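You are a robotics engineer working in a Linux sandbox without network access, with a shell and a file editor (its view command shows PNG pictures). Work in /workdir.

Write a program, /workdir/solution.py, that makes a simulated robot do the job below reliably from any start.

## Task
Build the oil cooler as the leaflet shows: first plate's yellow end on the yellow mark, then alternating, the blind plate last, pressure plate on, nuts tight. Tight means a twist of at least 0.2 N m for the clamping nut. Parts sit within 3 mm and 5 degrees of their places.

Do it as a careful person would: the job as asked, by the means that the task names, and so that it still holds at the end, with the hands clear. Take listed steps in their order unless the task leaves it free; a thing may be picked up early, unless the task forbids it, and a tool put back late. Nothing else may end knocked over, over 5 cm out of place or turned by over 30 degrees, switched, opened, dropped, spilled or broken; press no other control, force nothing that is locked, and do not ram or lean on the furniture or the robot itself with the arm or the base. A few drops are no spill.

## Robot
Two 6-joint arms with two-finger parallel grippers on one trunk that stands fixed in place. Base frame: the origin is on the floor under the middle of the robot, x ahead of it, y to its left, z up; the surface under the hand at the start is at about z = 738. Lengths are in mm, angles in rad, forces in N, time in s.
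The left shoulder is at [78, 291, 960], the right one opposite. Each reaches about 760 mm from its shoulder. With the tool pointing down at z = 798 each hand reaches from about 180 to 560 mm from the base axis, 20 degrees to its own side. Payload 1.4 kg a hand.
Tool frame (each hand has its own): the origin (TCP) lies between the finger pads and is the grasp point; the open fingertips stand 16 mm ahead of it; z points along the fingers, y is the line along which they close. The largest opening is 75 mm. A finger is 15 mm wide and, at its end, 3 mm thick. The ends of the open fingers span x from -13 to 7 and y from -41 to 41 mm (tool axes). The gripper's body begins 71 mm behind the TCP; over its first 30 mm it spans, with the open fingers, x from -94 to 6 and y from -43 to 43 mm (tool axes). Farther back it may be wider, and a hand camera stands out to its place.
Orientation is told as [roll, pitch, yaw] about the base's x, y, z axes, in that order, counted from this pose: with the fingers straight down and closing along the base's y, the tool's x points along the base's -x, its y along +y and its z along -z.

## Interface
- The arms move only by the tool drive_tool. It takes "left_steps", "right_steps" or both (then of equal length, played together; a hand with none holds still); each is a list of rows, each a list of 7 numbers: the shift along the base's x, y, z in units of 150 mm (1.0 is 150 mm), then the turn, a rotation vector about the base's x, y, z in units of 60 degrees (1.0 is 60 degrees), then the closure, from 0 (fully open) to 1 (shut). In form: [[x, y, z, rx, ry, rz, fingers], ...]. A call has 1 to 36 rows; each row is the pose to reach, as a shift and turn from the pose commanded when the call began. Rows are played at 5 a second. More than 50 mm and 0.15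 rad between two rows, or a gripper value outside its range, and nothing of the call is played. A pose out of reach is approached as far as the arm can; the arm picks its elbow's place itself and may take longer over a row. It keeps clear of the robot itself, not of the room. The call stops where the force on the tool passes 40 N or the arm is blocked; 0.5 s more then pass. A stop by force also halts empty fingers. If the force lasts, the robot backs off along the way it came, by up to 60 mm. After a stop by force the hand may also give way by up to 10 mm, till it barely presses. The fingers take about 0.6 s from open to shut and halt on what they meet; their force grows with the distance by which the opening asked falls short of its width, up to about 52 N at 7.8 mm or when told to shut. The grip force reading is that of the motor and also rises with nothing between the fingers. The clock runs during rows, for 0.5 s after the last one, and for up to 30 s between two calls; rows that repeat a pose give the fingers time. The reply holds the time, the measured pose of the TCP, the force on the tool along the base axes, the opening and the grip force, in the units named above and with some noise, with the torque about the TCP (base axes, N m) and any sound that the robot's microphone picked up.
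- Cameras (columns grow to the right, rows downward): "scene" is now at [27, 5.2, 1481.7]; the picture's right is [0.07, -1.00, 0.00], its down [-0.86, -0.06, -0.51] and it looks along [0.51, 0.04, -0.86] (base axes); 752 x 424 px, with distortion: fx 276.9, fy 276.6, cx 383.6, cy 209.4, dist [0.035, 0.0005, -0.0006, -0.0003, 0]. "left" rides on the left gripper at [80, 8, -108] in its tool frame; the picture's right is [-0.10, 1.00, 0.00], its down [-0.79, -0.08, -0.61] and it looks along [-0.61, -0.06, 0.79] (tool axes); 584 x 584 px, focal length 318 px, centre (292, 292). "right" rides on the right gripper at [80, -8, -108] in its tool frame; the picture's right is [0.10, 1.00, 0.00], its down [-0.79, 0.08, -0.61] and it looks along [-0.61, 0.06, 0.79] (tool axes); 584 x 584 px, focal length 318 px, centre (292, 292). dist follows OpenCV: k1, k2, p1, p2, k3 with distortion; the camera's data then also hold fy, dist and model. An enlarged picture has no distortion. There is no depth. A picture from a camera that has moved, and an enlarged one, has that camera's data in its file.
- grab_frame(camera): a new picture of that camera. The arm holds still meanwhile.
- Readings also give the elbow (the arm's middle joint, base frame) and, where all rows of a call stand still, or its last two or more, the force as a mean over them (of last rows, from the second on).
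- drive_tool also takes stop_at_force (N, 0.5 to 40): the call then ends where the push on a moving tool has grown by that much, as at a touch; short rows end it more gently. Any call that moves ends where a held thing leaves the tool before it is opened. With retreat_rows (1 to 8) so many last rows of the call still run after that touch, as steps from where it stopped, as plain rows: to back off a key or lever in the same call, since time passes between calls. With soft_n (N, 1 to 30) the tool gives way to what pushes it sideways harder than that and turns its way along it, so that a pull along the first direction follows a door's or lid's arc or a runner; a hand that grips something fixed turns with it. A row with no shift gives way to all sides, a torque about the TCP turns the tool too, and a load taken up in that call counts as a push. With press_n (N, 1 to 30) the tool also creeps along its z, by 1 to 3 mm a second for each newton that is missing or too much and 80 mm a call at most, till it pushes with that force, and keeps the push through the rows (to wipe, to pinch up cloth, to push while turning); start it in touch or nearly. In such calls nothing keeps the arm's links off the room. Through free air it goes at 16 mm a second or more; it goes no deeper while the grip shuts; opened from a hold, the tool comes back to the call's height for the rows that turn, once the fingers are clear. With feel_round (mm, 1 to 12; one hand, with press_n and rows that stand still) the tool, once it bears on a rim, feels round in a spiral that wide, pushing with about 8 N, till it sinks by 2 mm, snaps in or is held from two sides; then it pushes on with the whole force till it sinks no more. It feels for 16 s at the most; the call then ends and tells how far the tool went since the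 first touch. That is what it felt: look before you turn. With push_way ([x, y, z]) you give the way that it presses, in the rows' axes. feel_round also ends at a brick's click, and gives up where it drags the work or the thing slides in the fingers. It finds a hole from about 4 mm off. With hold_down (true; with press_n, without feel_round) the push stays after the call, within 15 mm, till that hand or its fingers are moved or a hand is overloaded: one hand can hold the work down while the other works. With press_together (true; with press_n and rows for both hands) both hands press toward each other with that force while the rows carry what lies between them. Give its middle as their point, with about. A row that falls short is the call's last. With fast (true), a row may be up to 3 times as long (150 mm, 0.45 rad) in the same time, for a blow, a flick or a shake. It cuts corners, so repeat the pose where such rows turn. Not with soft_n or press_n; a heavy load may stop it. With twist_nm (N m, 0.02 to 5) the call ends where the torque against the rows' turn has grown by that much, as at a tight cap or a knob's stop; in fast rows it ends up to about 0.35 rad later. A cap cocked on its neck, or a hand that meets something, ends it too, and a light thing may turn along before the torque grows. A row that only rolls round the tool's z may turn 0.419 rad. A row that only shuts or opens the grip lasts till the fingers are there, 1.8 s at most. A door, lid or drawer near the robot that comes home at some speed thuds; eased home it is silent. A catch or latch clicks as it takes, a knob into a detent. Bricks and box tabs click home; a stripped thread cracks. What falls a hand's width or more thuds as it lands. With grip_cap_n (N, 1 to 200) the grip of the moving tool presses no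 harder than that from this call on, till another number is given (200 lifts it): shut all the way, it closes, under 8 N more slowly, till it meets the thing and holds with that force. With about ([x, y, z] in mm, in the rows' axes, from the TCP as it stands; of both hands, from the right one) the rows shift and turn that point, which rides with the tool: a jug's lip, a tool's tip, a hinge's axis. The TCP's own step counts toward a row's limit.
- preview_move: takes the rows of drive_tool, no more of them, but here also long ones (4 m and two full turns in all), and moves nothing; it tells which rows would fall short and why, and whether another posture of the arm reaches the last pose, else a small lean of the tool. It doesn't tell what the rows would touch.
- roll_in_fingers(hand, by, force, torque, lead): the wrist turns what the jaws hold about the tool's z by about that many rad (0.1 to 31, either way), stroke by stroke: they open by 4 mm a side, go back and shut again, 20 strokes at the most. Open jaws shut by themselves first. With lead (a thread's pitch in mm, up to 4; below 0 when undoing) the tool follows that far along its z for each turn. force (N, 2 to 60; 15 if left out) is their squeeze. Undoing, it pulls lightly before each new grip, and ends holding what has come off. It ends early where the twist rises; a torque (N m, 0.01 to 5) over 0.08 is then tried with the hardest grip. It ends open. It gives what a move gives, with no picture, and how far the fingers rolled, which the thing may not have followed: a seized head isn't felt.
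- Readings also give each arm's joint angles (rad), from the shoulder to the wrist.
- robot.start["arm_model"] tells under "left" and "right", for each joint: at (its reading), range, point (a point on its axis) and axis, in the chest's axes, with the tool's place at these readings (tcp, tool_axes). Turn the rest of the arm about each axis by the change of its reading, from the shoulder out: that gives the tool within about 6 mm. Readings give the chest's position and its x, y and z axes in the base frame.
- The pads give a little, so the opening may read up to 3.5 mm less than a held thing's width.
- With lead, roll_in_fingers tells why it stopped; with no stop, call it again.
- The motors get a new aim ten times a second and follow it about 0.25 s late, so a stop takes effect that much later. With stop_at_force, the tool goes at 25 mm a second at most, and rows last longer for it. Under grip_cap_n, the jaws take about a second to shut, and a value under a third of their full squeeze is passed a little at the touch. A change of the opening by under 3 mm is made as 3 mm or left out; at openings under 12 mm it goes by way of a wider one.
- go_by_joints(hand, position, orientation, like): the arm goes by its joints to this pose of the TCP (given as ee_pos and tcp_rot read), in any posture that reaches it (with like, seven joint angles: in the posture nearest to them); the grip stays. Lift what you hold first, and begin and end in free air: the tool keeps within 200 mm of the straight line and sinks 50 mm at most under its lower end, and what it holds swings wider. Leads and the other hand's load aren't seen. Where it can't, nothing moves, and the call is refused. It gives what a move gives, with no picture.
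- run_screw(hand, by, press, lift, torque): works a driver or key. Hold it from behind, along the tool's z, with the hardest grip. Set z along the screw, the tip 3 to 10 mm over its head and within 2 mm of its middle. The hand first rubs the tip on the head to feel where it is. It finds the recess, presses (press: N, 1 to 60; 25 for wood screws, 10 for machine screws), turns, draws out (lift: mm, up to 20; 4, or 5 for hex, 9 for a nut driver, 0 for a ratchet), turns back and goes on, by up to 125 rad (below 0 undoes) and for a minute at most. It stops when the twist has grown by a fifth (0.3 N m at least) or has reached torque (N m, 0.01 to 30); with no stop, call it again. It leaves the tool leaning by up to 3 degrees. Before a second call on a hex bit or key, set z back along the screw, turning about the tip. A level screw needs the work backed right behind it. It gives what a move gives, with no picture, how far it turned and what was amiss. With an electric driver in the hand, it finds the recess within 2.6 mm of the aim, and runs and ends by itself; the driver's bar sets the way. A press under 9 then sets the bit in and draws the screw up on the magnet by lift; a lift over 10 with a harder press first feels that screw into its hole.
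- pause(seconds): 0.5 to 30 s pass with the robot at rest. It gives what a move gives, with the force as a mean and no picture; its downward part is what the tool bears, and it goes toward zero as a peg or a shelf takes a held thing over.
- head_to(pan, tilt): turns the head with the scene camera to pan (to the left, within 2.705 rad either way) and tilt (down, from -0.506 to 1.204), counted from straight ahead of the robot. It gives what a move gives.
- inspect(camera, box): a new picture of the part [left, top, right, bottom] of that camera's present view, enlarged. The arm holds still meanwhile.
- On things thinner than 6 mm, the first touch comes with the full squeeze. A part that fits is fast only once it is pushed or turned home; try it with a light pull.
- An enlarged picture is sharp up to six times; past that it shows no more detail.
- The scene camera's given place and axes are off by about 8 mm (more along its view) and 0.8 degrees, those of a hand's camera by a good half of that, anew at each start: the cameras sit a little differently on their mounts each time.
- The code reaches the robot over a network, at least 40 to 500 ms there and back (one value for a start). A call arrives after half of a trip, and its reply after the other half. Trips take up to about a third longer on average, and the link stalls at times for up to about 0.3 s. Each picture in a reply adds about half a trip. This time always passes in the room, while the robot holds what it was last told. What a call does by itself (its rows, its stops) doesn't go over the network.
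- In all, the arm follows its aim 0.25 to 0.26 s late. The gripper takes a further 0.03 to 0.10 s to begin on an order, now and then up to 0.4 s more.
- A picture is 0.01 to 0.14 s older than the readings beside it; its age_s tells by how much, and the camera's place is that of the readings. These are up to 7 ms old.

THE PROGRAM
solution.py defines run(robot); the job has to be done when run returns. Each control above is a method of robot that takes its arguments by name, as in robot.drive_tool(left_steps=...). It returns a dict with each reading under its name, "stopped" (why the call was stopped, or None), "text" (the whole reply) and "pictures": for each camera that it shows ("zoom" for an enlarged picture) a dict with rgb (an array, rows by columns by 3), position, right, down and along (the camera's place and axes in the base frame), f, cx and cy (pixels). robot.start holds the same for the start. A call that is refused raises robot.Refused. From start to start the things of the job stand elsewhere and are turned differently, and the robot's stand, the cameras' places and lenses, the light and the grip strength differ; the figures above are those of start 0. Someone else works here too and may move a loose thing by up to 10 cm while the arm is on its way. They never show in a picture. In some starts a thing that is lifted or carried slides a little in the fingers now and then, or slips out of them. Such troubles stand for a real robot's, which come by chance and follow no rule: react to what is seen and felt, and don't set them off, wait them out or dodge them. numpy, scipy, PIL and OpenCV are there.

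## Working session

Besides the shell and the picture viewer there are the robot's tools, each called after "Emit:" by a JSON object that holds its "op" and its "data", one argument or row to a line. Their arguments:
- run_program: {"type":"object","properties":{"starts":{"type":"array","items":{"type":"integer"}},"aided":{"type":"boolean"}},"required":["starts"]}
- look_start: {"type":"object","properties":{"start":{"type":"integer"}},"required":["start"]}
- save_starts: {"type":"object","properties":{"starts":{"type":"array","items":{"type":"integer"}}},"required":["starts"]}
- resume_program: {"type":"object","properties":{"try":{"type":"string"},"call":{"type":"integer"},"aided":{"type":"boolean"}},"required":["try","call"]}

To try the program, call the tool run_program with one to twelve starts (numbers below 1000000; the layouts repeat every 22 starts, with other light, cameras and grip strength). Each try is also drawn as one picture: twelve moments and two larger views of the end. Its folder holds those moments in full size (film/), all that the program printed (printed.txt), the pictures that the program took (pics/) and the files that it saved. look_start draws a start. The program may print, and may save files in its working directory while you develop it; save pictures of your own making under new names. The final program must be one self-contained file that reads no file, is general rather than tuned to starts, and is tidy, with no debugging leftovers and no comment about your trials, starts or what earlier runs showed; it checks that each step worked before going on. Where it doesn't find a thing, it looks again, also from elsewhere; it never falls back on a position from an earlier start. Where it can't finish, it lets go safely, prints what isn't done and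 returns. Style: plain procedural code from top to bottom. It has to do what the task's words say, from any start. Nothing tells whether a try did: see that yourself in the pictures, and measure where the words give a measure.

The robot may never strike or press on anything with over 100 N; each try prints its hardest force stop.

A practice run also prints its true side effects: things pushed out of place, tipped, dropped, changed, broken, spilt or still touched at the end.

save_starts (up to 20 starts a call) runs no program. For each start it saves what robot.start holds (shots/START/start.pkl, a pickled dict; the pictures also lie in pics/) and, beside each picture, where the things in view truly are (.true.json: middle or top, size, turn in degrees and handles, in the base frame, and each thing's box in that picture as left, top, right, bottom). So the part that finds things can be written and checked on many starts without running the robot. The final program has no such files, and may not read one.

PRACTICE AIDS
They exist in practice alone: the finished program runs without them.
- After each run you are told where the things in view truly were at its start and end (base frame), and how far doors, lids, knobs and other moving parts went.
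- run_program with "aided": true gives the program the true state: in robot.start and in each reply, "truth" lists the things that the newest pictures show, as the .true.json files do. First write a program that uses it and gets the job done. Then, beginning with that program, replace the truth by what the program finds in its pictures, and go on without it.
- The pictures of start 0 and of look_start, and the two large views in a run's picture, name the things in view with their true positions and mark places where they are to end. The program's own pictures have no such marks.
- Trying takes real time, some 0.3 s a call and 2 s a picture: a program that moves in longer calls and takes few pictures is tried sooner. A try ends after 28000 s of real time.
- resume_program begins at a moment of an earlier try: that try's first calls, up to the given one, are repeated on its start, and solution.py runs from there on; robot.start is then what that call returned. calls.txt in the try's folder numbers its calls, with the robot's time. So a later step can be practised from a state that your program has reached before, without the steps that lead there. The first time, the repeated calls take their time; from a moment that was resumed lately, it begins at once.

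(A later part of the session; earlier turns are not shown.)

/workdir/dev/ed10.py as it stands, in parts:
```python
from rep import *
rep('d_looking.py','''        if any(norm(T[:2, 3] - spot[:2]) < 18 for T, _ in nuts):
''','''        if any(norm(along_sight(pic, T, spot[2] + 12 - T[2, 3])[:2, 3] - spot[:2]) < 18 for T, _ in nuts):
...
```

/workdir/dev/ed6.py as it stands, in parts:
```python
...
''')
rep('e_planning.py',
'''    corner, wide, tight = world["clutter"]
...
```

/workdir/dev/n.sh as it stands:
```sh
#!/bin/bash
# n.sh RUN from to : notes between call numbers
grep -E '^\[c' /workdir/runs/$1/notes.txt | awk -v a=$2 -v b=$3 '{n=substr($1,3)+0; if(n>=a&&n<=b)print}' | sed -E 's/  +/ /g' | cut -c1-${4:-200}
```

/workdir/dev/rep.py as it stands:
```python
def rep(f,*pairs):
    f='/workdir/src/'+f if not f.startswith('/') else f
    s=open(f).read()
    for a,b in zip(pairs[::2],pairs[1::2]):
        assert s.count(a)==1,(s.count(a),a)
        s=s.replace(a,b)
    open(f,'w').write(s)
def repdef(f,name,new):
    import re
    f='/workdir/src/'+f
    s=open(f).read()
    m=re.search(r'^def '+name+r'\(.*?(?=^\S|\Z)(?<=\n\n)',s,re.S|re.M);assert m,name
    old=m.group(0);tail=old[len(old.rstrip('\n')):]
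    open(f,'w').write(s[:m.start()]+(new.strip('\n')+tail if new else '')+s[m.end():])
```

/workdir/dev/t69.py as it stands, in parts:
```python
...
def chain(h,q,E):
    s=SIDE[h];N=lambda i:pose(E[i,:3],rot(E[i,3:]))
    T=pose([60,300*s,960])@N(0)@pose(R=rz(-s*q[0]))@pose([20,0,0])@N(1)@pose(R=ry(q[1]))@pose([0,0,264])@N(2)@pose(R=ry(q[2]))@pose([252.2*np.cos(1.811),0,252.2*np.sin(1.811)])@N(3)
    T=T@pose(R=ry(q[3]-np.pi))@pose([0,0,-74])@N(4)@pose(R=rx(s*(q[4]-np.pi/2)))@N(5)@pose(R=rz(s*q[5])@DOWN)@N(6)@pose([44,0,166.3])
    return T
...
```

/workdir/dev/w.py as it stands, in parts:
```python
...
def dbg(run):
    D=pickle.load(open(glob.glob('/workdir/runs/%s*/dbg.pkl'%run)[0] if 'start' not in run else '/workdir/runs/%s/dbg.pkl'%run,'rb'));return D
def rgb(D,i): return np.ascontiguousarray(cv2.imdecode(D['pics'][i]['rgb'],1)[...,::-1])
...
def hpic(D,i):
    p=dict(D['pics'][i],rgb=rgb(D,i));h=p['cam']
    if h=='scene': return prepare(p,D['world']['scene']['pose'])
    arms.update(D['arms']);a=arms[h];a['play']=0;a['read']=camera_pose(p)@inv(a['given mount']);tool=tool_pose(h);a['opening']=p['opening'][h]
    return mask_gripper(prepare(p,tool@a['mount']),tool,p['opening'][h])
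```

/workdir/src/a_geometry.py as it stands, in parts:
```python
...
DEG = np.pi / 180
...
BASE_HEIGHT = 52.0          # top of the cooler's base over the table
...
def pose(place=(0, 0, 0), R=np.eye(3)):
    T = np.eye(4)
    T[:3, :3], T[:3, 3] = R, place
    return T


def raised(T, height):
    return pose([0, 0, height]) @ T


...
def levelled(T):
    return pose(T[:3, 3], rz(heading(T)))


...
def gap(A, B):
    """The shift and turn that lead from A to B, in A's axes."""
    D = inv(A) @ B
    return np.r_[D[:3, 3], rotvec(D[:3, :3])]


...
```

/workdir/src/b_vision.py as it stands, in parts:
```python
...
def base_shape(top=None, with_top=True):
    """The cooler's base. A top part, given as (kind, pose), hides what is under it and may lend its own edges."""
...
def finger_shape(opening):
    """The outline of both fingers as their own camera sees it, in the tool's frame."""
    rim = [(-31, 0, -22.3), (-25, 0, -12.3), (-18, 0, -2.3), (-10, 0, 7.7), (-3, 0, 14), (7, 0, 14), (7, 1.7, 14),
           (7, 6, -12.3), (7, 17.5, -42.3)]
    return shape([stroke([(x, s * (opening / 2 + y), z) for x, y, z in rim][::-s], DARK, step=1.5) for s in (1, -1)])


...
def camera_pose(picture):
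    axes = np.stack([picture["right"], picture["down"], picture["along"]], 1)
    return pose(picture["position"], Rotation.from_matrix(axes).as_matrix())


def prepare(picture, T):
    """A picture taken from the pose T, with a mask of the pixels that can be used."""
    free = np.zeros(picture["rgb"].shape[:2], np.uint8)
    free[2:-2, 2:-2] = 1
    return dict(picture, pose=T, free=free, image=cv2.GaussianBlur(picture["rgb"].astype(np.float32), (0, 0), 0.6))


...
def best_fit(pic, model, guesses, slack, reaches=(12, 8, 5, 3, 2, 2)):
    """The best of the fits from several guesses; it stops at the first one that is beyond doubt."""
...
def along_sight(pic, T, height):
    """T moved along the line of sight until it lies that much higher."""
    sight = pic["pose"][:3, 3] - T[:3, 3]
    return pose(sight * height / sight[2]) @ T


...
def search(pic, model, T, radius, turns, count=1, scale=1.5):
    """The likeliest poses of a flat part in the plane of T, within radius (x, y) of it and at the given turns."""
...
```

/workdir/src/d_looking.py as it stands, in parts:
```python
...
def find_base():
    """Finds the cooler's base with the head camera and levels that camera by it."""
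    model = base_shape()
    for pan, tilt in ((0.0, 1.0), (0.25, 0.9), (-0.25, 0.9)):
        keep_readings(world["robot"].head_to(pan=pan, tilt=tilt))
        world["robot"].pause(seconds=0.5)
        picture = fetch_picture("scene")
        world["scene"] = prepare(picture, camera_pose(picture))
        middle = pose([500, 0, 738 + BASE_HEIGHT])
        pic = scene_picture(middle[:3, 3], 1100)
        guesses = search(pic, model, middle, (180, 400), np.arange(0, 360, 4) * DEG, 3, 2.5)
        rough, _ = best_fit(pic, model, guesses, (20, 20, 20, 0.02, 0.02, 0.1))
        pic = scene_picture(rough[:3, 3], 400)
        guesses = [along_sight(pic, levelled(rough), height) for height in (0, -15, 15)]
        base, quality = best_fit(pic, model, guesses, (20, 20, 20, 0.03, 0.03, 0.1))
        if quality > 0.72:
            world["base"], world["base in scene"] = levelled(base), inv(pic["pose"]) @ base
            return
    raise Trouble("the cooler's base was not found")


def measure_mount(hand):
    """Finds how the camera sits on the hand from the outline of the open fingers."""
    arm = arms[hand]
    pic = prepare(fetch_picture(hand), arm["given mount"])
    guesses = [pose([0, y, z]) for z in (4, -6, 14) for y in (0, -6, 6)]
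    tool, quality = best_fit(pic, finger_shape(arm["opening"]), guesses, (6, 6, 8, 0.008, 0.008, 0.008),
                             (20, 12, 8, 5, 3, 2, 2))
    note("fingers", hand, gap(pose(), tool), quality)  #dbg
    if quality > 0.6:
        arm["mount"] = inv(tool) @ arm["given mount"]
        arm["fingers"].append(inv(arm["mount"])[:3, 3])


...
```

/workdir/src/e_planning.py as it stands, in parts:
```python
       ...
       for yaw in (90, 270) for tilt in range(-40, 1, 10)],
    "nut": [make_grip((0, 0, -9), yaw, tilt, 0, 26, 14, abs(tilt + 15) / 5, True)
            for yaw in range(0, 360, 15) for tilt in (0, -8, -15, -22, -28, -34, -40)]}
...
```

View /workdir/dev/a.png

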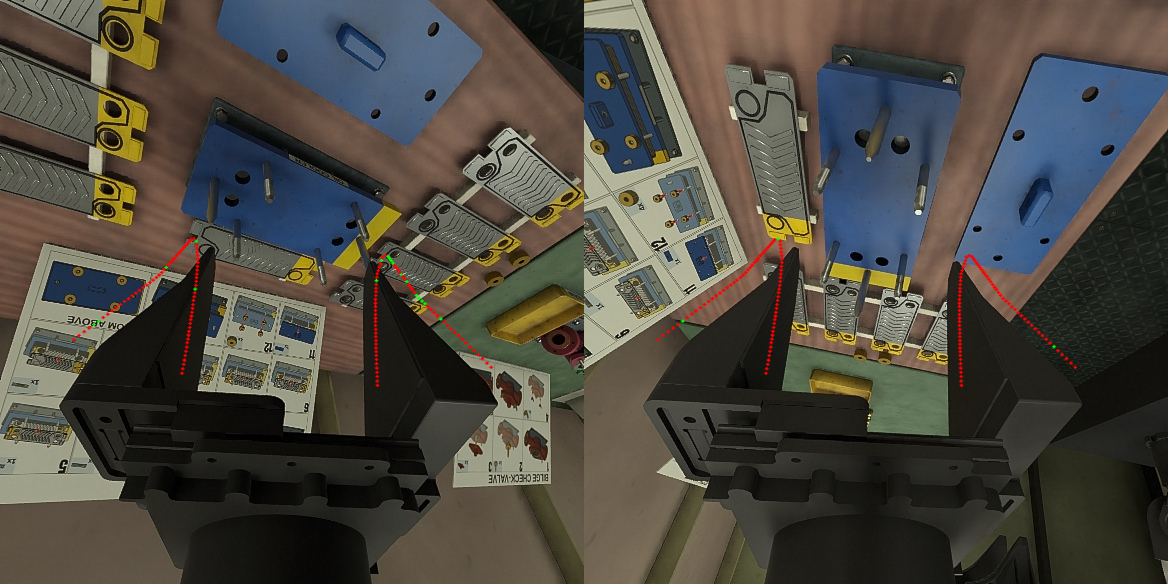

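```bash
cd /workdir/dev && cat > ed11.py <<'EOF'
from rep import *
rep('d_looking.py','''    guesses = [pose([0, y, z]) for z in (4, -6, 14) for y in (0, -6, 6)]
''','''    guesses = [pose(pic["pose"][:3, :3] @ [right, down, along])
               for down in (0, -6, 6) for right in (0, -6, 6) for along in (0, 12, -12, 25, -25, 40)]
''','''    if quality > 0.6:
        arm["mount"]''','''    if quality > 0.72:
        arm["mount"]''')
rep('e_planning.py','abs(tilt + 15) / 5','abs(tilt + 15) / 10')
EOF
python ed11.py; cat > t96.py <<'EOF'
exec(open('w.py').read())
rng=np.random.default_rng(0)
for st in range(88,100):
    D=dbg('037_start%d'%st);out=[];model=base_shape()
    for d in (0,-70,-40,40,70):
        C=camera_pose(D['pics'][0])@pose([0,0,d])
        pic=prepare(dict(D['pics'][1],rgb=rgb(D,1)),C);middle = pose([500, 0, 738 + BASE_HEIGHT])
        guesses = search(pic, model, middle, (180, 400), np.arange(0, 360, 4) * DEG, 3, 2.5)
        rough, _ = best_fit(pic, model, guesses, (20, 20, 20, 0.02, 0.02, 0.1))
        pic=prepare(dict(D['pics'][2],rgb=rgb(D,2)),C)
        guesses = [along_sight(pic, levelled(rough), height) for height in (0, -15, 15)]
        base, quality = best_fit(pic, model, guesses, (20, 20, 20, 0.03, 0.03, 0.1))
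        base=levelled(base)
        a=D['arms']['left'];P=D['pics'][3];pic=hpic(D,4)
        guesses = itertools.chain([base], (T for height in (0, -20, 20, -40, 40) for T in search(pic, model, raised(base, height), (80, 80), np.arange(-12, 13, 2) * DEG, 1, 2.5)))
        seen, q2 = best_fit(pic, model, guesses, (30, 30, 30, 0.1, 0.1, 0.1), (16, 12, 8, 8, 5, 3, 2, 2))
        pic=prepare(dict(P,rgb=rgb(D,3)),a['mount']@pose([*rng.normal(0,5,2),d/2]))
        guesses = [pose(pic["pose"][:3, :3] @ [right, down, along]) for down in (0, -6, 6) for right in (0, -6, 6) for along in (0, 12, -12, 25, -25, 40)]
        t,q3=best_fit(pic, finger_shape(75), guesses, (6, 6, 8, 0.008, 0.008, 0.008),(20, 12, 8, 5, 3, 2, 2))
        out.append('%.2f %.2f %.2f'%(quality,q2,q3))
    print(st,gap(camera_pose(D['pics'][0]),D['world']['scene']['pose'])[:3].round(),' | '.join(out),flush=True)
EOF
python t96.py
```

```text
88 [ 0. -2.  4.] 0.93 0.92 0.93 | 0.93 0.92 0.93 | 0.93 0.92 0.93 | 0.93 0.92 0.93 | 0.93 0.92 0.93
89 [  4.   9. -11.] 0.86 0.90 0.93 | 0.86 0.90 0.55 | 0.86 0.89 0.93 | 0.86 0.90 0.93 | 0.50 0.90 0.93
90 [-4.  2. -3.] 0.95 0.86 0.93 | 0.95 0.85 0.93 | 0.95 0.85 0.93 | 0.95 0.86 0.93 | 0.95 0.86 0.93
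91 [-2. -2. -1.] 0.90 0.86 0.93 | 0.90 0.88 0.93 | 0.90 0.89 0.93 | 0.90 0.88 0.93 | 0.45 0.88 0.93
92 [-1. -3. 11.] 0.92 0.86 0.93 | 0.93 0.86 0.92 | 0.92 0.86 0.93 | 0.92 0.86 0.92 | 0.93 0.86 0.92
93 [-3.  2. -8.] 0.89 0.90 0.91 | 0.89 0.90 0.91 | 0.89 0.90 0.92 | 0.89 0.90 0.92 | 0.89 0.89 0.92
94 [-8. -6.  6.] 0.90 0.91 0.95 | 0.90 0.59 0.95 | 0.90 0.91 0.95 | 0.90 0.91 0.95 | 0.90 0.91 0.95
95 [-8. -5.  2.] 0.89 0.85 0.95 | 0.89 0.84 0.95 | 0.89 0.84 0.94 | 0.89 0.84 0.95 | 0.48 0.85 0.94
96 [ 6.  4. -7.] 0.88 0.89 0.92 | 0.88 0.43 0.92 | 0.88 0.90 0.92 | 0.88 0.90 0.92 | 0.42 0.89 0.92
97 [-2.  2. 16.] 0.92 0.88 0.92 | 0.92 0.57 0.92 | 0.92 0.88 0.92 | 0.92 0.88 0.92 | 0.92 0.88 0.92
98 [12.  2. -5.] 0.90 0.92 0.95 | 0.90 0.92 0.95 | 0.90 0.92 0.95 | 0.90 0.92 0.95 | 0.41 0.92 0.95
99 [-4. -0. -6.] 0.92 0.87 0.95 | 0.92 0.87 0.95 | 0.92 0.87 0.94 | 0.92 0.87 0.94 | 0.63 0.87 0.94
```

```bash
cd /workdir/dev && cat > ed12.py <<'EOF'
from rep import *
rep('d_looking.py','for pan, tilt in ((0.0, 1.0), (0.25, 0.9), (-0.25, 0.9)):','for pan, tilt, higher in ((0.0, 1.0, 0), (0.25, 0.9, -30), (-0.25, 0.9, 30)):',
'738 + BASE_HEIGHT])','738 + BASE_HEIGHT + higher])')
EOF
python ed12.py; cd ..; ./build.sh
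```

```text
(no output)
```

Emit:
{"op": "run_program", "data": {
  "starts": [99,100,101,102,103,104,105,106,107,88],
  "aided": true
}}

```text
start 99: the program ran to its end; ended at 1660 s after 958 calls; force stops 0; side effects: none; picture: runs/038_start99/film.png
truly, at the start (base frame, mm): channel plate middle [367.0, 207.0, 762.0], turned -89.0 degrees; channel plate middle [455.0, 209.0, 762.0], turned -89.0 degrees; channel plate middle [543.0, 210.0, 762.0], turned -89.0 degrees; channel plate middle [631.0, 212.0, 762.0], turned -89.0 degrees; channel plate middle [350.0, -260.0, 762.0], turned -85.0 degrees; channel plate middle [438.0, -252.0, 762.0], turned -85.0 degrees; channel plate middle [525.0, -244.0, 762.0], turned -85.0 degrees; channel plate middle [613.0, -236.0, 762.0], turned -85.0 degrees; blind plate middle [626.0, -9.0, 762.0], turned -94.0 degrees; pressure plate middle [371.0, -30.0, 763.0], turned -87.0 degrees; clamping nut middle [443.0, 350.0, 754.0], turned -2.0 degrees; clamping nut middle [584.0, 371.0, 754.0], turned -75.0 degrees; clamping nut middle [389.0, -396.0, 754.0], turned -75.0 degrees; clamping nut middle [594.0, -403.0, 754.0], turned -69.0 degrees; plate rest middle [482.0, -248.0, 753.0], turned -85.0 degrees; scrap tray middle [552.0, 583.0, 761.0], turned -90.0 degrees
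truly, at the end (base frame, mm): channel plate middle [511.0, -12.0, 820.0], turned 90.0 degrees; channel plate middle [513.0, -13.0, 816.0], turned -90.0 degrees; channel plate middle [511.0, -13.0, 808.0], turned -90.0 degrees; channel plate middle [512.0, -11.0, 812.0], turned 90.0 degrees; channel plate middle [511.0, -11.0, 804.0], turned 90.0 degrees; channel plate middle [512.0, -12.0, 800.0], turned -90.0 degrees; channel plate middle [513.0, -12.0, 824.0], turned -90.0 degrees; pressure plate middle [511.0, -12.0, 850.0], turned -90.0 degrees; clamping nut middle [549.0, 40.0, 849.0], turned -44.0 degrees; clamping nut middle [475.0, 40.0, 849.0], turned 176.0 degrees; clamping nut middle [475.0, -64.0, 849.0], turned -97.0 degrees; clamping nut middle [549.0, -64.0, 849.0], turned -30.0 degrees; retaining cap middle [356.0, -636.0, 753.0], turned -90.0 degrees; distance tube middle [453.0, -491.0, 828.0], turned -90.0 degrees; drive shaft middle [453.0, -549.0, 832.0], turned -90.0 degrees; distance tube middle [453.0, -607.0, 828.0], turned -90.0 degrees
Looking again: the left arm was stopped: stopped in row 4 (left hand): the held thing left the tool; the commanded pose is now the measured one.

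start 100: the program ran to its end; ended at 1792 s after 1064 calls; force stops 0; side effects: none; picture: runs/038_start100/film.png
truly, at the start (base frame, mm): channel plate middle [351.0, 294.0, 754.0], turned -86.0 degrees; channel plate middle [439.0, 300.0, 754.0], turned -86.0 degrees; channel plate middle [527.0, 306.0, 754.0], turned -86.0 degrees; channel plate middle [615.0, 312.0, 754.0], turned -86.0 degrees; channel plate middle [390.0, -173.0, 754.0], turned -94.0 degrees; channel plate middle [478.0, -180.0, 754.0], turned -94.0 degrees; channel plate middle [566.0, -187.0, 754.0], turned -94.0 degrees; channel plate middle [653.0, -193.0, 754.0], turned -94.0 degrees; blind plate middle [644.0, 65.0, 754.0], turned -82.0 degrees; pressure plate middle [377.0, 53.0, 755.0], turned -91.0 degrees; clamping nut middle [445.0, 446.0, 746.0], turned 69.0 degrees; clamping nut middle [546.0, 462.0, 746.0], turned -102.0 degrees; clamping nut middle [412.0, -314.0, 746.0], turned 178.0 degrees; clamping nut middle [682.0, -325.0, 746.0], turned -97.0 degrees; distance tube middle [481.0, -414.0, 820.0], turned -88.0 degrees; drive shaft middle [483.0, -472.0, 824.0], turned -88.0 degrees
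truly, at the end (base frame, mm): channel plate middle [525.0, 66.0, 800.0], turned -88.0 degrees; channel plate middle [526.0, 66.0, 796.0], turned 92.0 degrees; channel plate middle [524.0, 66.0, 792.0], turned -88.0 degrees; channel plate middle [525.0, 66.0, 815.0], turned -89.0 degrees; channel plate middle [526.0, 66.0, 804.0], turned 92.0 degrees; channel plate middle [524.0, 68.0, 808.0], turned -88.0 degrees; channel plate middle [525.0, 68.0, 811.0], turned 92.0 degrees; pressure plate middle [525.0, 66.0, 842.0], turned -88.0 degrees; clamping nut middle [563.0, 16.0, 841.0], turned -6.0 degrees; clamping nut middle [561.0, 120.0, 841.0], turned -162.0 degrees; clamping nut middle [487.0, 118.0, 841.0], turned 134.0 degrees; clamping nut middle [489.0, 14.0, 841.0], turned -129.0 degrees; retaining cap middle [389.0, -562.0, 745.0], turned -88.0 degrees; filter candle middle [459.0, -612.0, 809.0], turned -88.0 degrees; distance tube middle [485.0, -530.0, 820.0], turned -88.0 degrees; drive shaft middle [483.0, -472.0, 824.0], turned -88.0 degrees

start 101: the program ran to its end; ended at 1408 s after 920 calls; force stops 0; side effects: none; picture: runs/038_start101/film.png
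truly, at the start (base frame, mm): channel plate middle [364.0, 285.0, 752.0], turned -87.0 degrees; channel plate middle [452.0, 290.0, 752.0], turned -87.0 degrees; channel plate middle [540.0, 295.0, 752.0], turned -87.0 degrees; channel plate middle [627.0, 301.0, 752.0], turned -87.0 degrees; channel plate middle [339.0, -192.0, 752.0], turned -83.0 degrees; channel plate middle [427.0, -181.0, 752.0], turned -83.0 degrees; channel plate middle [514.0, -171.0, 752.0], turned -83.0 degrees; channel plate middle [602.0, -160.0, 752.0], turned -83.0 degrees; blind plate middle [637.0, 85.0, 752.0], turned -87.0 degrees; pressure plate middle [357.0, 59.0, 753.0], turned -90.0 degrees; clamping nut middle [372.0, 455.0, 744.0], turned -64.0 degrees; clamping nut middle [555.0, 450.0, 744.0], turned -64.0 degrees; clamping nut middle [438.0, -324.0, 744.0], turned -84.0 degrees; clamping nut middle [537.0, -324.0, 744.0], turned 18.0 degrees; distance tube middle [434.0, -409.0, 818.0], turned -91.0 degrees; drive shaft middle [434.0, -467.0, 822.0], turned -91.0 degrees
truly, at the end (base frame, mm): channel plate middle [497.0, 68.0, 798.0], turned -91.0 degrees; channel plate middle [497.0, 68.0, 790.0], turned -91.0 degrees; channel plate middle [496.0, 70.0, 794.0], turned 89.0 degrees; pressure plate middle [496.0, 68.0, 840.0], turned -91.0 degrees; clamping nut middle [533.0, 121.0, 840.0], turned -137.0 degrees; clamping nut middle [532.0, 17.0, 840.0], turned -133.0 degrees; clamping nut middle [458.0, 18.0, 839.0], turned -106.0 degrees; clamping nut middle [459.0, 122.0, 839.0], turned -3.0 degrees; retaining cap middle [336.0, -554.0, 743.0], turned -91.0 degrees; filter candle middle [404.0, -607.0, 807.0], turned -91.0 degrees; distance tube middle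 [433.0, -525.0, 818.0], turned -91.0 degrees; drive shaft middle [434.0, -467.0, 822.0], turned -91.0 degrees; filter candle middle [404.0, -663.0, 807.0], turned -91.0 degrees; bronze bush middle [328.0, -684.0, 750.0], turned -91.0 degrees; distance tube middle [434.0, -409.0, 818.0], turned -91.0 degrees; filter candle middle [460.0, -607.0, 807.0], turned -91.0 degrees

start 102: the program ran to its end; ended at 1741 s after 958 calls; force stops 0; side effects: none; picture: runs/038_start102/film.png
truly, at the start (base frame, mm): channel plate middle [363.0, 327.0, 762.0], turned -94.0 degrees; channel plate middle [451.0, 322.0, 762.0], turned -94.0 degrees; channel plate middle [539.0, 316.0, 762.0], turned -94.0 degrees; channel plate middle [626.0, 310.0, 762.0], turned -94.0 degrees; channel plate middle [351.0, -163.0, 762.0], turned -92.0 degrees; channel plate middle [439.0, -165.0, 762.0], turned -92.0 degrees; channel plate middle [527.0, -167.0, 762.0], turned -92.0 degrees; channel plate middle [615.0, -170.0, 762.0], turned -92.0 degrees; blind plate middle [627.0, 99.0, 762.0], turned -84.0 degrees; pressure plate middle [372.0, 89.0, 763.0], turned -85.0 degrees; clamping nut middle [375.0, 456.0, 754.0], turned -104.0 degrees; clamping nut middle [664.0, 460.0, 754.0], turned -101.0 degrees; clamping nut middle [349.0, -310.0, 754.0], turned 154.0 degrees; clamping nut middle [556.0, -343.0, 754.0], turned -86.0 degrees; distance tube middle [465.0, -395.0, 828.0], turned -89.0 degrees; drive shaft middle [465.0, -453.0, 832.0], turned -89.0 degrees
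truly, at the end (base frame, mm): channel plate middle [517.0, 84.0, 808.0], turned -89.0 degrees; channel plate middle [517.0, 85.0, 804.0], turned 91.0 degrees; channel plate middle [516.0, 84.0, 800.0], turned -89.0 degrees; channel plate middle [515.0, 85.0, 812.0], turned 91.0 degrees; pressure plate middle [516.0, 84.0, 850.0], turned -89.0 degrees; clamping nut middle [554.0, 33.0, 849.0], turned -162.0 degrees; clamping nut middle [552.0, 137.0, 849.0], turned -163.0 degrees; clamping nut middle [478.0, 136.0, 849.0], turned -174.0 degrees; clamping nut middle [480.0, 32.0, 849.0], turned -114.0 degrees; retaining cap middle [369.0, -542.0, 753.0], turned -89.0 degrees; filter candle middle [439.0, -593.0, 817.0], turned -89.0 degrees; distance tube middle [466.0, -511.0, 828.0], turned -89.0 degrees; bronze bush middle [365.0, -672.0, 760.0], turned -89.0 degrees; filter candle middle [440.0, -649.0, 817.0], turned -89.0 degrees; drive shaft middle [465.0, -453.0, 832.0], turned -89.0 degrees; distance tube middle [465.0, -395.0, 828.0], turned -89.0 degrees

start 103: the program ran to its end; ended at 1460 s after 928 calls; force stops 0; side effects: none; picture: runs/038_start103/film.png
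truly, at the start (base frame, mm): channel plate middle [353.0, 291.0, 746.0], turned -92.0 degrees; channel plate middle [441.0, 288.0, 746.0], turned -92.0 degrees; channel plate middle [529.0, 286.0, 746.0], turned -92.0 degrees; channel plate middle [617.0, 283.0, 746.0], turned -92.0 degrees; channel plate middle [333.0, -206.0, 746.0], turned -90.0 degrees; channel plate middle [421.0, -206.0, 746.0], turned -90.0 degrees; channel plate middle [509.0, -206.0, 746.0], turned -90.0 degrees; channel plate middle [597.0, -206.0, 746.0], turned -90.0 degrees; blind plate middle [614.0, 73.0, 746.0], turned -83.0 degrees; pressure plate middle [361.0, 65.0, 747.0], turned -89.0 degrees; clamping nut middle [359.0, 418.0, 738.0], turned -73.0 degrees; clamping nut middle [524.0, 415.0, 738.0], turned -101.0 degrees; clamping nut middle [449.0, -363.0, 738.0], turned -108.0 degrees; clamping nut middle [548.0, -362.0, 738.0], turned -58.0 degrees; plate rest middle [465.0, -206.0, 737.0], turned -90.0 degrees; distance tube middle [424.0, -433.0, 812.0], turned -92.0 degrees
truly, at the end (base frame, mm): channel plate middle [495.0, 44.0, 792.0], turned -92.0 degrees; channel plate middle [494.0, 43.0, 788.0], turned 88.0 degrees; channel plate middle [494.0, 43.0, 784.0], turned -92.0 degrees; channel plate middle [494.0, 44.0, 804.0], turned 89.0 degrees; channel plate middle [494.0, 43.0, 800.0], turned -92.0 degrees; channel plate middle [495.0, 44.0, 796.0], turned 88.0 degrees; channel plate middle [495.0, 43.0, 808.0], turned -92.0 degrees; pressure plate middle [495.0, 43.0, 835.0], turned -92.0 degrees; clamping nut middle [533.0, 95.0, 834.0], turned -139.0 degrees; clamping nut middle [530.0, -9.0, 834.0], turned -179.0 degrees; clamping nut middle [459.0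, 97.0, 834.0], turned -118.0 degrees; clamping nut middle [456.0, -7.0, 834.0], turned -94.0 degrees; distance tube middle [421.0, -549.0, 812.0], turned -92.0 degrees; filter candle middle [391.0, -631.0, 802.0], turned -92.0 degrees; retaining cap middle [323.0, -577.0, 738.0], turned -92.0 degrees; drive shaft middle [423.0, -491.0, 817.0], turned -92.0 degrees
Looking again: the nut is not where it was.

start 104: the program ran to its end; ended at 1628 s after 941 calls; force stops 0; side effects: none; picture: runs/038_start104/film.png
truly, at the start (base frame, mm): channel plate middle [345.0, 70.0, 760.0], turned -89.0 degrees; channel plate middle [433.0, 71.0, 760.0], turned -89.0 degrees; channel plate middle [521.0, 72.0, 760.0], turned -89.0 degrees; channel plate middle [609.0, 74.0, 760.0], turned -89.0 degrees; channel plate middle [346.0, -414.0, 760.0], turned -87.0 degrees; channel plate middle [433.0, -409.0, 760.0], turned -87.0 degrees; channel plate middle [521.0, -404.0, 760.0], turned -87.0 degrees; channel plate middle [609.0, -400.0, 760.0], turned -87.0 degrees; blind plate middle [610.0, -136.0, 760.0], turned -91.0 degrees; pressure plate middle [358.0, -175.0, 761.0], turned 111.0 degrees; clamping nut middle [431.0, 224.0, 752.0], turned -9.0 degrees; clamping nut middle [589.0, 229.0, 752.0], turned -70.0 degrees; clamping nut middle [372.0, -579.0, 752.0], turned -146.0 degrees; clamping nut middle [443.0, -545.0, 752.0], turned -74.0 degrees; distance tube middle [444.0, -640.0, 826.0], turned -90.0 degrees; drive shaft middle [445.0, -698.0, 830.0], turned -90.0 degrees
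truly, at the end (base frame, mm): channel plate middle [498.0, -161.0, 806.0], turned -90.0 degrees; channel plate middle [497.0, -160.0, 798.0], turned -90.0 degrees; channel plate middle [498.0, -160.0, 814.0], turned -90.0 degrees; channel plate middle [497.0, -160.0, 810.0], turned 91.0 degrees; channel plate middle [498.0, -160.0, 802.0], turned 90.0 degrees; pressure plate middle [497.0, -162.0, 848.0], turned 91.0 degrees; clamping nut middle [460.0, -109.0, 847.0], turned -93.0 degrees; clamping nut middle [461.0, -213.0, 847.0], turned -168.0 degrees; clamping nut middle [534.0, -109.0, 847.0], turned -118.0 degrees; clamping nut middle [535.0, -213.0, 847.0], turned -72.0 degrees; distance tube middle [444.0, -640.0, 826.0], turned -90.0 degrees; drive shaft middle [445.0, -698.0, 830.0], turned -90.0 degrees; wing nut middle [444.0, 599.0, 755.0], turned -90.0 degrees; distance tube middle [445.0, -756.0, 826.0], turned -90.0 degrees; shaft holder middle [445.0, -698.0, 772.0], turned -90.0 degrees; retaining cap middle [348.0, -787.0, 751.0], turned -90.0 degrees
Looking again: the right arm was stopped: the pose was not reached.

start 105: the program ran to its end; ended at 1686 s after 897 calls; force stops 0; side effects: none; picture: runs/038_start105/film.png
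truly, at the start (base frame, mm): channel plate middle [335.0, 388.0, 749.0], turned -84.0 degrees; channel plate middle [423.0, 397.0, 749.0], turned -84.0 degrees; channel plate middle [510.0, 405.0, 749.0], turned -84.0 degrees; channel plate middle [598.0, 414.0, 749.0], turned -84.0 degrees; channel plate middle [350.0, -112.0, 749.0], turned -86.0 degrees; channel plate middle [438.0, -105.0, 749.0], turned -86.0 degrees; channel plate middle [525.0, -98.0, 749.0], turned -86.0 degrees; channel plate middle [613.0, -92.0, 749.0], turned -86.0 degrees; blind plate middle [619.0, 157.0, 749.0], turned -95.0 degrees; pressure plate middle [371.0, 125.0, 750.0], turned -90.0 degrees; clamping nut middle [345.0, 522.0, 741.0], turned 98.0 degrees; clamping nut middle [448.0, 542.0, 741.0], turned -54.0 degrees; clamping nut middle [396.0, -263.0, 741.0], turned -57.0 degrees; clamping nut middle [456.0, -249.0, 741.0], turned -87.0 degrees; plate rest middle [481.0, -102.0, 740.0], turned -86.0 degrees; plate rest middle [466.0, 401.0, 740.0], turned -84.0 degrees
truly, at the end (base frame, mm): channel plate middle [505.0, 153.0, 791.0], turned 92.0 degrees; channel plate middle [505.0, 152.0, 787.0], turned -88.0 degrees; pressure plate middle [504.0, 152.0, 838.0], turned -88.0 degrees; clamping nut middle [540.0, 206.0, 837.0], turned 17.0 degrees; clamping nut middle [543.0, 102.0, 837.0], turned -117.0 degrees; clamping nut middle [469.0, 100.0, 837.0], turned -98.0 degrees; clamping nut middle [466.0, 204.0, 837.0], turned -71.0 degrees; bronze bush middle [368.0, -606.0, 748.0], turned -88.0 degrees; filter candle middle [440.0, -526.0, 805.0], turned -88.0 degrees; retaining cap middle [370.0, -476.0, 741.0], turned -88.0 degrees; filter candle middle [442.0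, -582.0, 805.0], turned -88.0 degrees; distance tube middle [466.0, -443.0, 815.0], turned -88.0 degrees; drive shaft middle [464.0, -385.0, 820.0], turned -88.0 degrees; filter candle middle [496.0, -524.0, 805.0], turned -88.0 degrees; filter candle middle [498.0, -580.0, 805.0], turned -88.0 degrees; candle holder middle [469.0, -553.0, 745.0], turned -88.0 degrees
Looking again: the left arm was stopped: stopped in row 5 (left hand): the held thing left the tool; the commanded pose is now the measured one.
Looking again: the nut is not where it was.

start 106: the program ran to its end; ended at 1705 s after 1002 calls; force stops 0; side effects: none; picture: runs/038_start106/film.png
truly, at the start (base frame, mm): channel plate middle [398.0, 329.0, 763.0], turned -89.0 degrees; channel plate middle [486.0, 331.0, 763.0], turned -89.0 degrees; channel plate middle [574.0, 333.0, 763.0], turned -89.0 degrees; channel plate middle [662.0, 335.0, 763.0], turned -89.0 degrees; channel plate middle [372.0, -127.0, 763.0], turned -99.0 degrees; channel plate middle [459.0, -140.0, 763.0], turned -99.0 degrees; channel plate middle [546.0, -153.0, 763.0], turned -99.0 degrees; channel plate middle [633.0, -166.0, 763.0], turned -99.0 degrees; blind plate middle [657.0, 114.0, 763.0], turned -98.0 degrees; pressure plate middle [411.0, 101.0, 764.0], turned -87.0 degrees; clamping nut middle [383.0, 485.0, 755.0], turned -74.0 degrees; clamping nut middle [516.0, 467.0, 755.0], turned 13.0 degrees; clamping nut middle [385.0, -294.0, 755.0], turned -126.0 degrees; plate rest middle [530.0, 332.0, 754.0], turned -89.0 degrees; plate rest middle [503.0, -146.0, 754.0], turned -99.0 degrees; distance tube middle [461.0, -377.0, 829.0], turned -93.0 degrees
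truly, at the end (base frame, mm): channel plate middle [541.0, 99.0, 805.0], turned 87.0 degrees; channel plate middle [541.0, 99.0, 801.0], turned -93.0 degrees; channel plate middle [542.0, 99.0, 813.0], turned 87.0 degrees; channel plate middle [542.0, 99.0, 809.0], turned -93.0 degrees; channel plate middle [542.0, 98.0, 821.0], turned 87.0 degrees; pressure plate middle [541.0, 98.0, 852.0], turned -93.0 degrees; clamping nut middle [581.0, 149.0, 851.0], turned -143.0 degrees; clamping nut middle [576.0, 45.0, 851.0], turned -54.0 degrees; clamping nut middle [502.0, 48.0, 851.0], turned -93.0 degrees; clamping nut middle [507.0, 152.0, 851.0], turned -130.0 degrees; filter candle middle [423.0, -573.0, 818.0], turned -93.0 degrees; retaining cap middle [357.0, -518.0, 754.0], turned -93.0 degrees; bronze bush middle [344.0, -648.0, 761.0], turned -93.0 degrees; filter candle middle [420.0, -629.0, 818.0], turned -93.0 degrees; distance tube middle [455.0, -493.0, 829.0], turned -93.0 degrees; drive shaft middle [458.0, -435.0, 833.0], turned -93.0 degrees

start 107: the program ran to its end; ended at 1699 s after 1065 calls; force stops 0; side effects: none; picture: runs/038_start107/film.png
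truly, at the start (base frame, mm): channel plate middle [410.0, 390.0, 761.0], turned -100.0 degrees; channel plate middle [497.0, 375.0, 761.0], turned -100.0 degrees; channel plate middle [584.0, 360.0, 761.0], turned -100.0 degrees; channel plate middle [671.0, 346.0, 761.0], turned -100.0 degrees; channel plate middle [338.0, -91.0, 761.0], turned -98.0 degrees; channel plate middle [425.0, -103.0, 761.0], turned -98.0 degrees; channel plate middle [513.0, -115.0, 761.0], turned -98.0 degrees; channel plate middle [600.0, -126.0, 761.0], turned -98.0 degrees; blind plate middle [646.0, 139.0, 761.0], turned -96.0 degrees; pressure plate middle [387.0, 136.0, 762.0], turned -102.0 degrees; clamping nut middle [535.0, 505.0, 753.0], turned -28.0 degrees; clamping nut middle [636.0, 490.0, 753.0], turned -84.0 degrees; clamping nut middle [346.0, -263.0, 753.0], turned -65.0 degrees; clamping nut middle [522.0, -263.0, 753.0], turned -109.0 degrees; distance tube middle [404.0, -478.0, 827.0], turned -96.0 degrees; drive shaft middle [410.0, -420.0, 831.0], turned -96.0 degrees
truly, at the end (base frame, mm): channel plate middle [526.0, 106.0, 803.0], turned 84.0 degrees; channel plate middle [525.0, 108.0, 799.0], turned -96.0 degrees; pressure plate middle [525.0, 106.0, 849.0], turned -96.0 degrees; clamping nut middle [556.0, 52.0, 848.0], turned -100.0 degrees; clamping nut middle [568.0, 155.0, 848.0], turned -145.0 degrees; clamping nut middle [494.0, 163.0, 848.0], turned -80.0 degrees; clamping nut middle [483.0, 60.0, 848.0], turned -125.0 degrees; filter candle middle [367.0, -556.0, 816.0], turned -96.0 degrees; filter candle middle [361.0, -612.0, 816.0], turned -96.0 degrees; bronze bush middle [284.0, -626.0, 759.0], turned -96.0 degrees; retaining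 cap middle [304.0, -497.0, 752.0], turned -96.0 degrees; distance tube middle [404.0, -478.0, 827.0], turned -96.0 degrees; filter candle middle [423.0, -563.0, 816.0], turned -96.0 degrees; drive shaft middle [410.0, -420.0, 831.0], turned -96.0 degrees; filter candle middle [417.0, -618.0, 816.0], turned -96.0 degrees; candle holder middle [392.0, -587.0, 757.0], turned -96.0 degrees
Looking again: the left arm was stopped: stopped in row 5 (left hand): the held thing left the tool; the commanded pose is now the measured one.

start 88: the program ran to its end; ended at 1667 s after 990 calls; force stops 0; side effects: none; picture: runs/038_start88/film.png
truly, at the start (base frame, mm): channel plate middle [369.0, 332.0, 753.0], turned -91.0 degrees; channel plate middle [457.0, 331.0, 753.0], turned -91.0 degrees; channel plate middle [545.0, 330.0, 753.0], turned -91.0 degrees; channel plate middle [633.0, 328.0, 753.0], turned -91.0 degrees; channel plate middle [344.0, -184.0, 753.0], turned -87.0 degrees; channel plate middle [432.0, -180.0, 753.0], turned -87.0 degrees; channel plate middle [519.0, -176.0, 753.0], turned -87.0 degrees; channel plate middle [607.0, -172.0, 753.0], turned -87.0 degrees; blind plate middle [615.0, 84.0, 753.0], turned -89.0 degrees; pressure plate middle [360.0, 57.0, 754.0], turned -89.0 degrees; clamping nut middle [455.0, 468.0, 745.0], turned -85.0 degrees; clamping nut middle [505.0, 474.0, 745.0], turned -92.0 degrees; clamping nut middle [509.0, -356.0, 745.0], turned -89.0 degrees; clamping nut middle [584.0, -313.0, 745.0], turned -110.0 degrees; plate rest middle [476.0, -178.0, 744.0], turned -87.0 degrees; distance tube middle [452.0, -403.0, 820.0], turned -90.0 degrees
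truly, at the end (base frame, mm): channel plate middle [507.0, 76.0, 799.0], turned -90.0 degrees; channel plate middle [506.0, 76.0, 791.0], turned -90.0 degrees; channel plate middle [507.0, 77.0, 795.0], turned 90.0 degrees; channel plate middle [507.0, 76.0, 807.0], turned -90.0 degrees; channel plate middle [507.0, 77.0, 811.0], turned 90.0 degrees; channel plate middle [507.0, 78.0, 803.0], turned 90.0 degrees; channel plate middle [507.0, 77.0, 815.0], turned -90.0 degrees; pressure plate middle [507.0, 76.0, 842.0], turned -90.0 degrees; clamping nut middle [544.0, 25.0, 841.0], turned 173.0 degrees; clamping nut middle [543.0, 129.0, 841.0], turned -168.0 degrees; clamping nut middle [470.0, 25.0, 841.0], turned -118.0 degrees; clamping nut middle [469.0, 129.0, 841.0], turned -143.0 degrees; retaining cap middle [356.0, -549.0, 745.0], turned -90.0 degrees; filter candle middle [426.0, -601.0, 809.0], turned -90.0 degrees; distance tube middle [453.0, -519.0, 820.0], turned -90.0 degrees; drive shaft middle [453.0, -461.0, 824.0], turned -90.0 degrees
Looking again: the left arm was stopped: stopped in row 3 (left hand): the held thing left the tool; the commanded pose is now the measured one.
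Looking again: the left arm was stopped: stopped in row 6 (left hand): the held thing left the tool; the commanded pose is now the measured one.
Looking again: the nut is not where it was.
```

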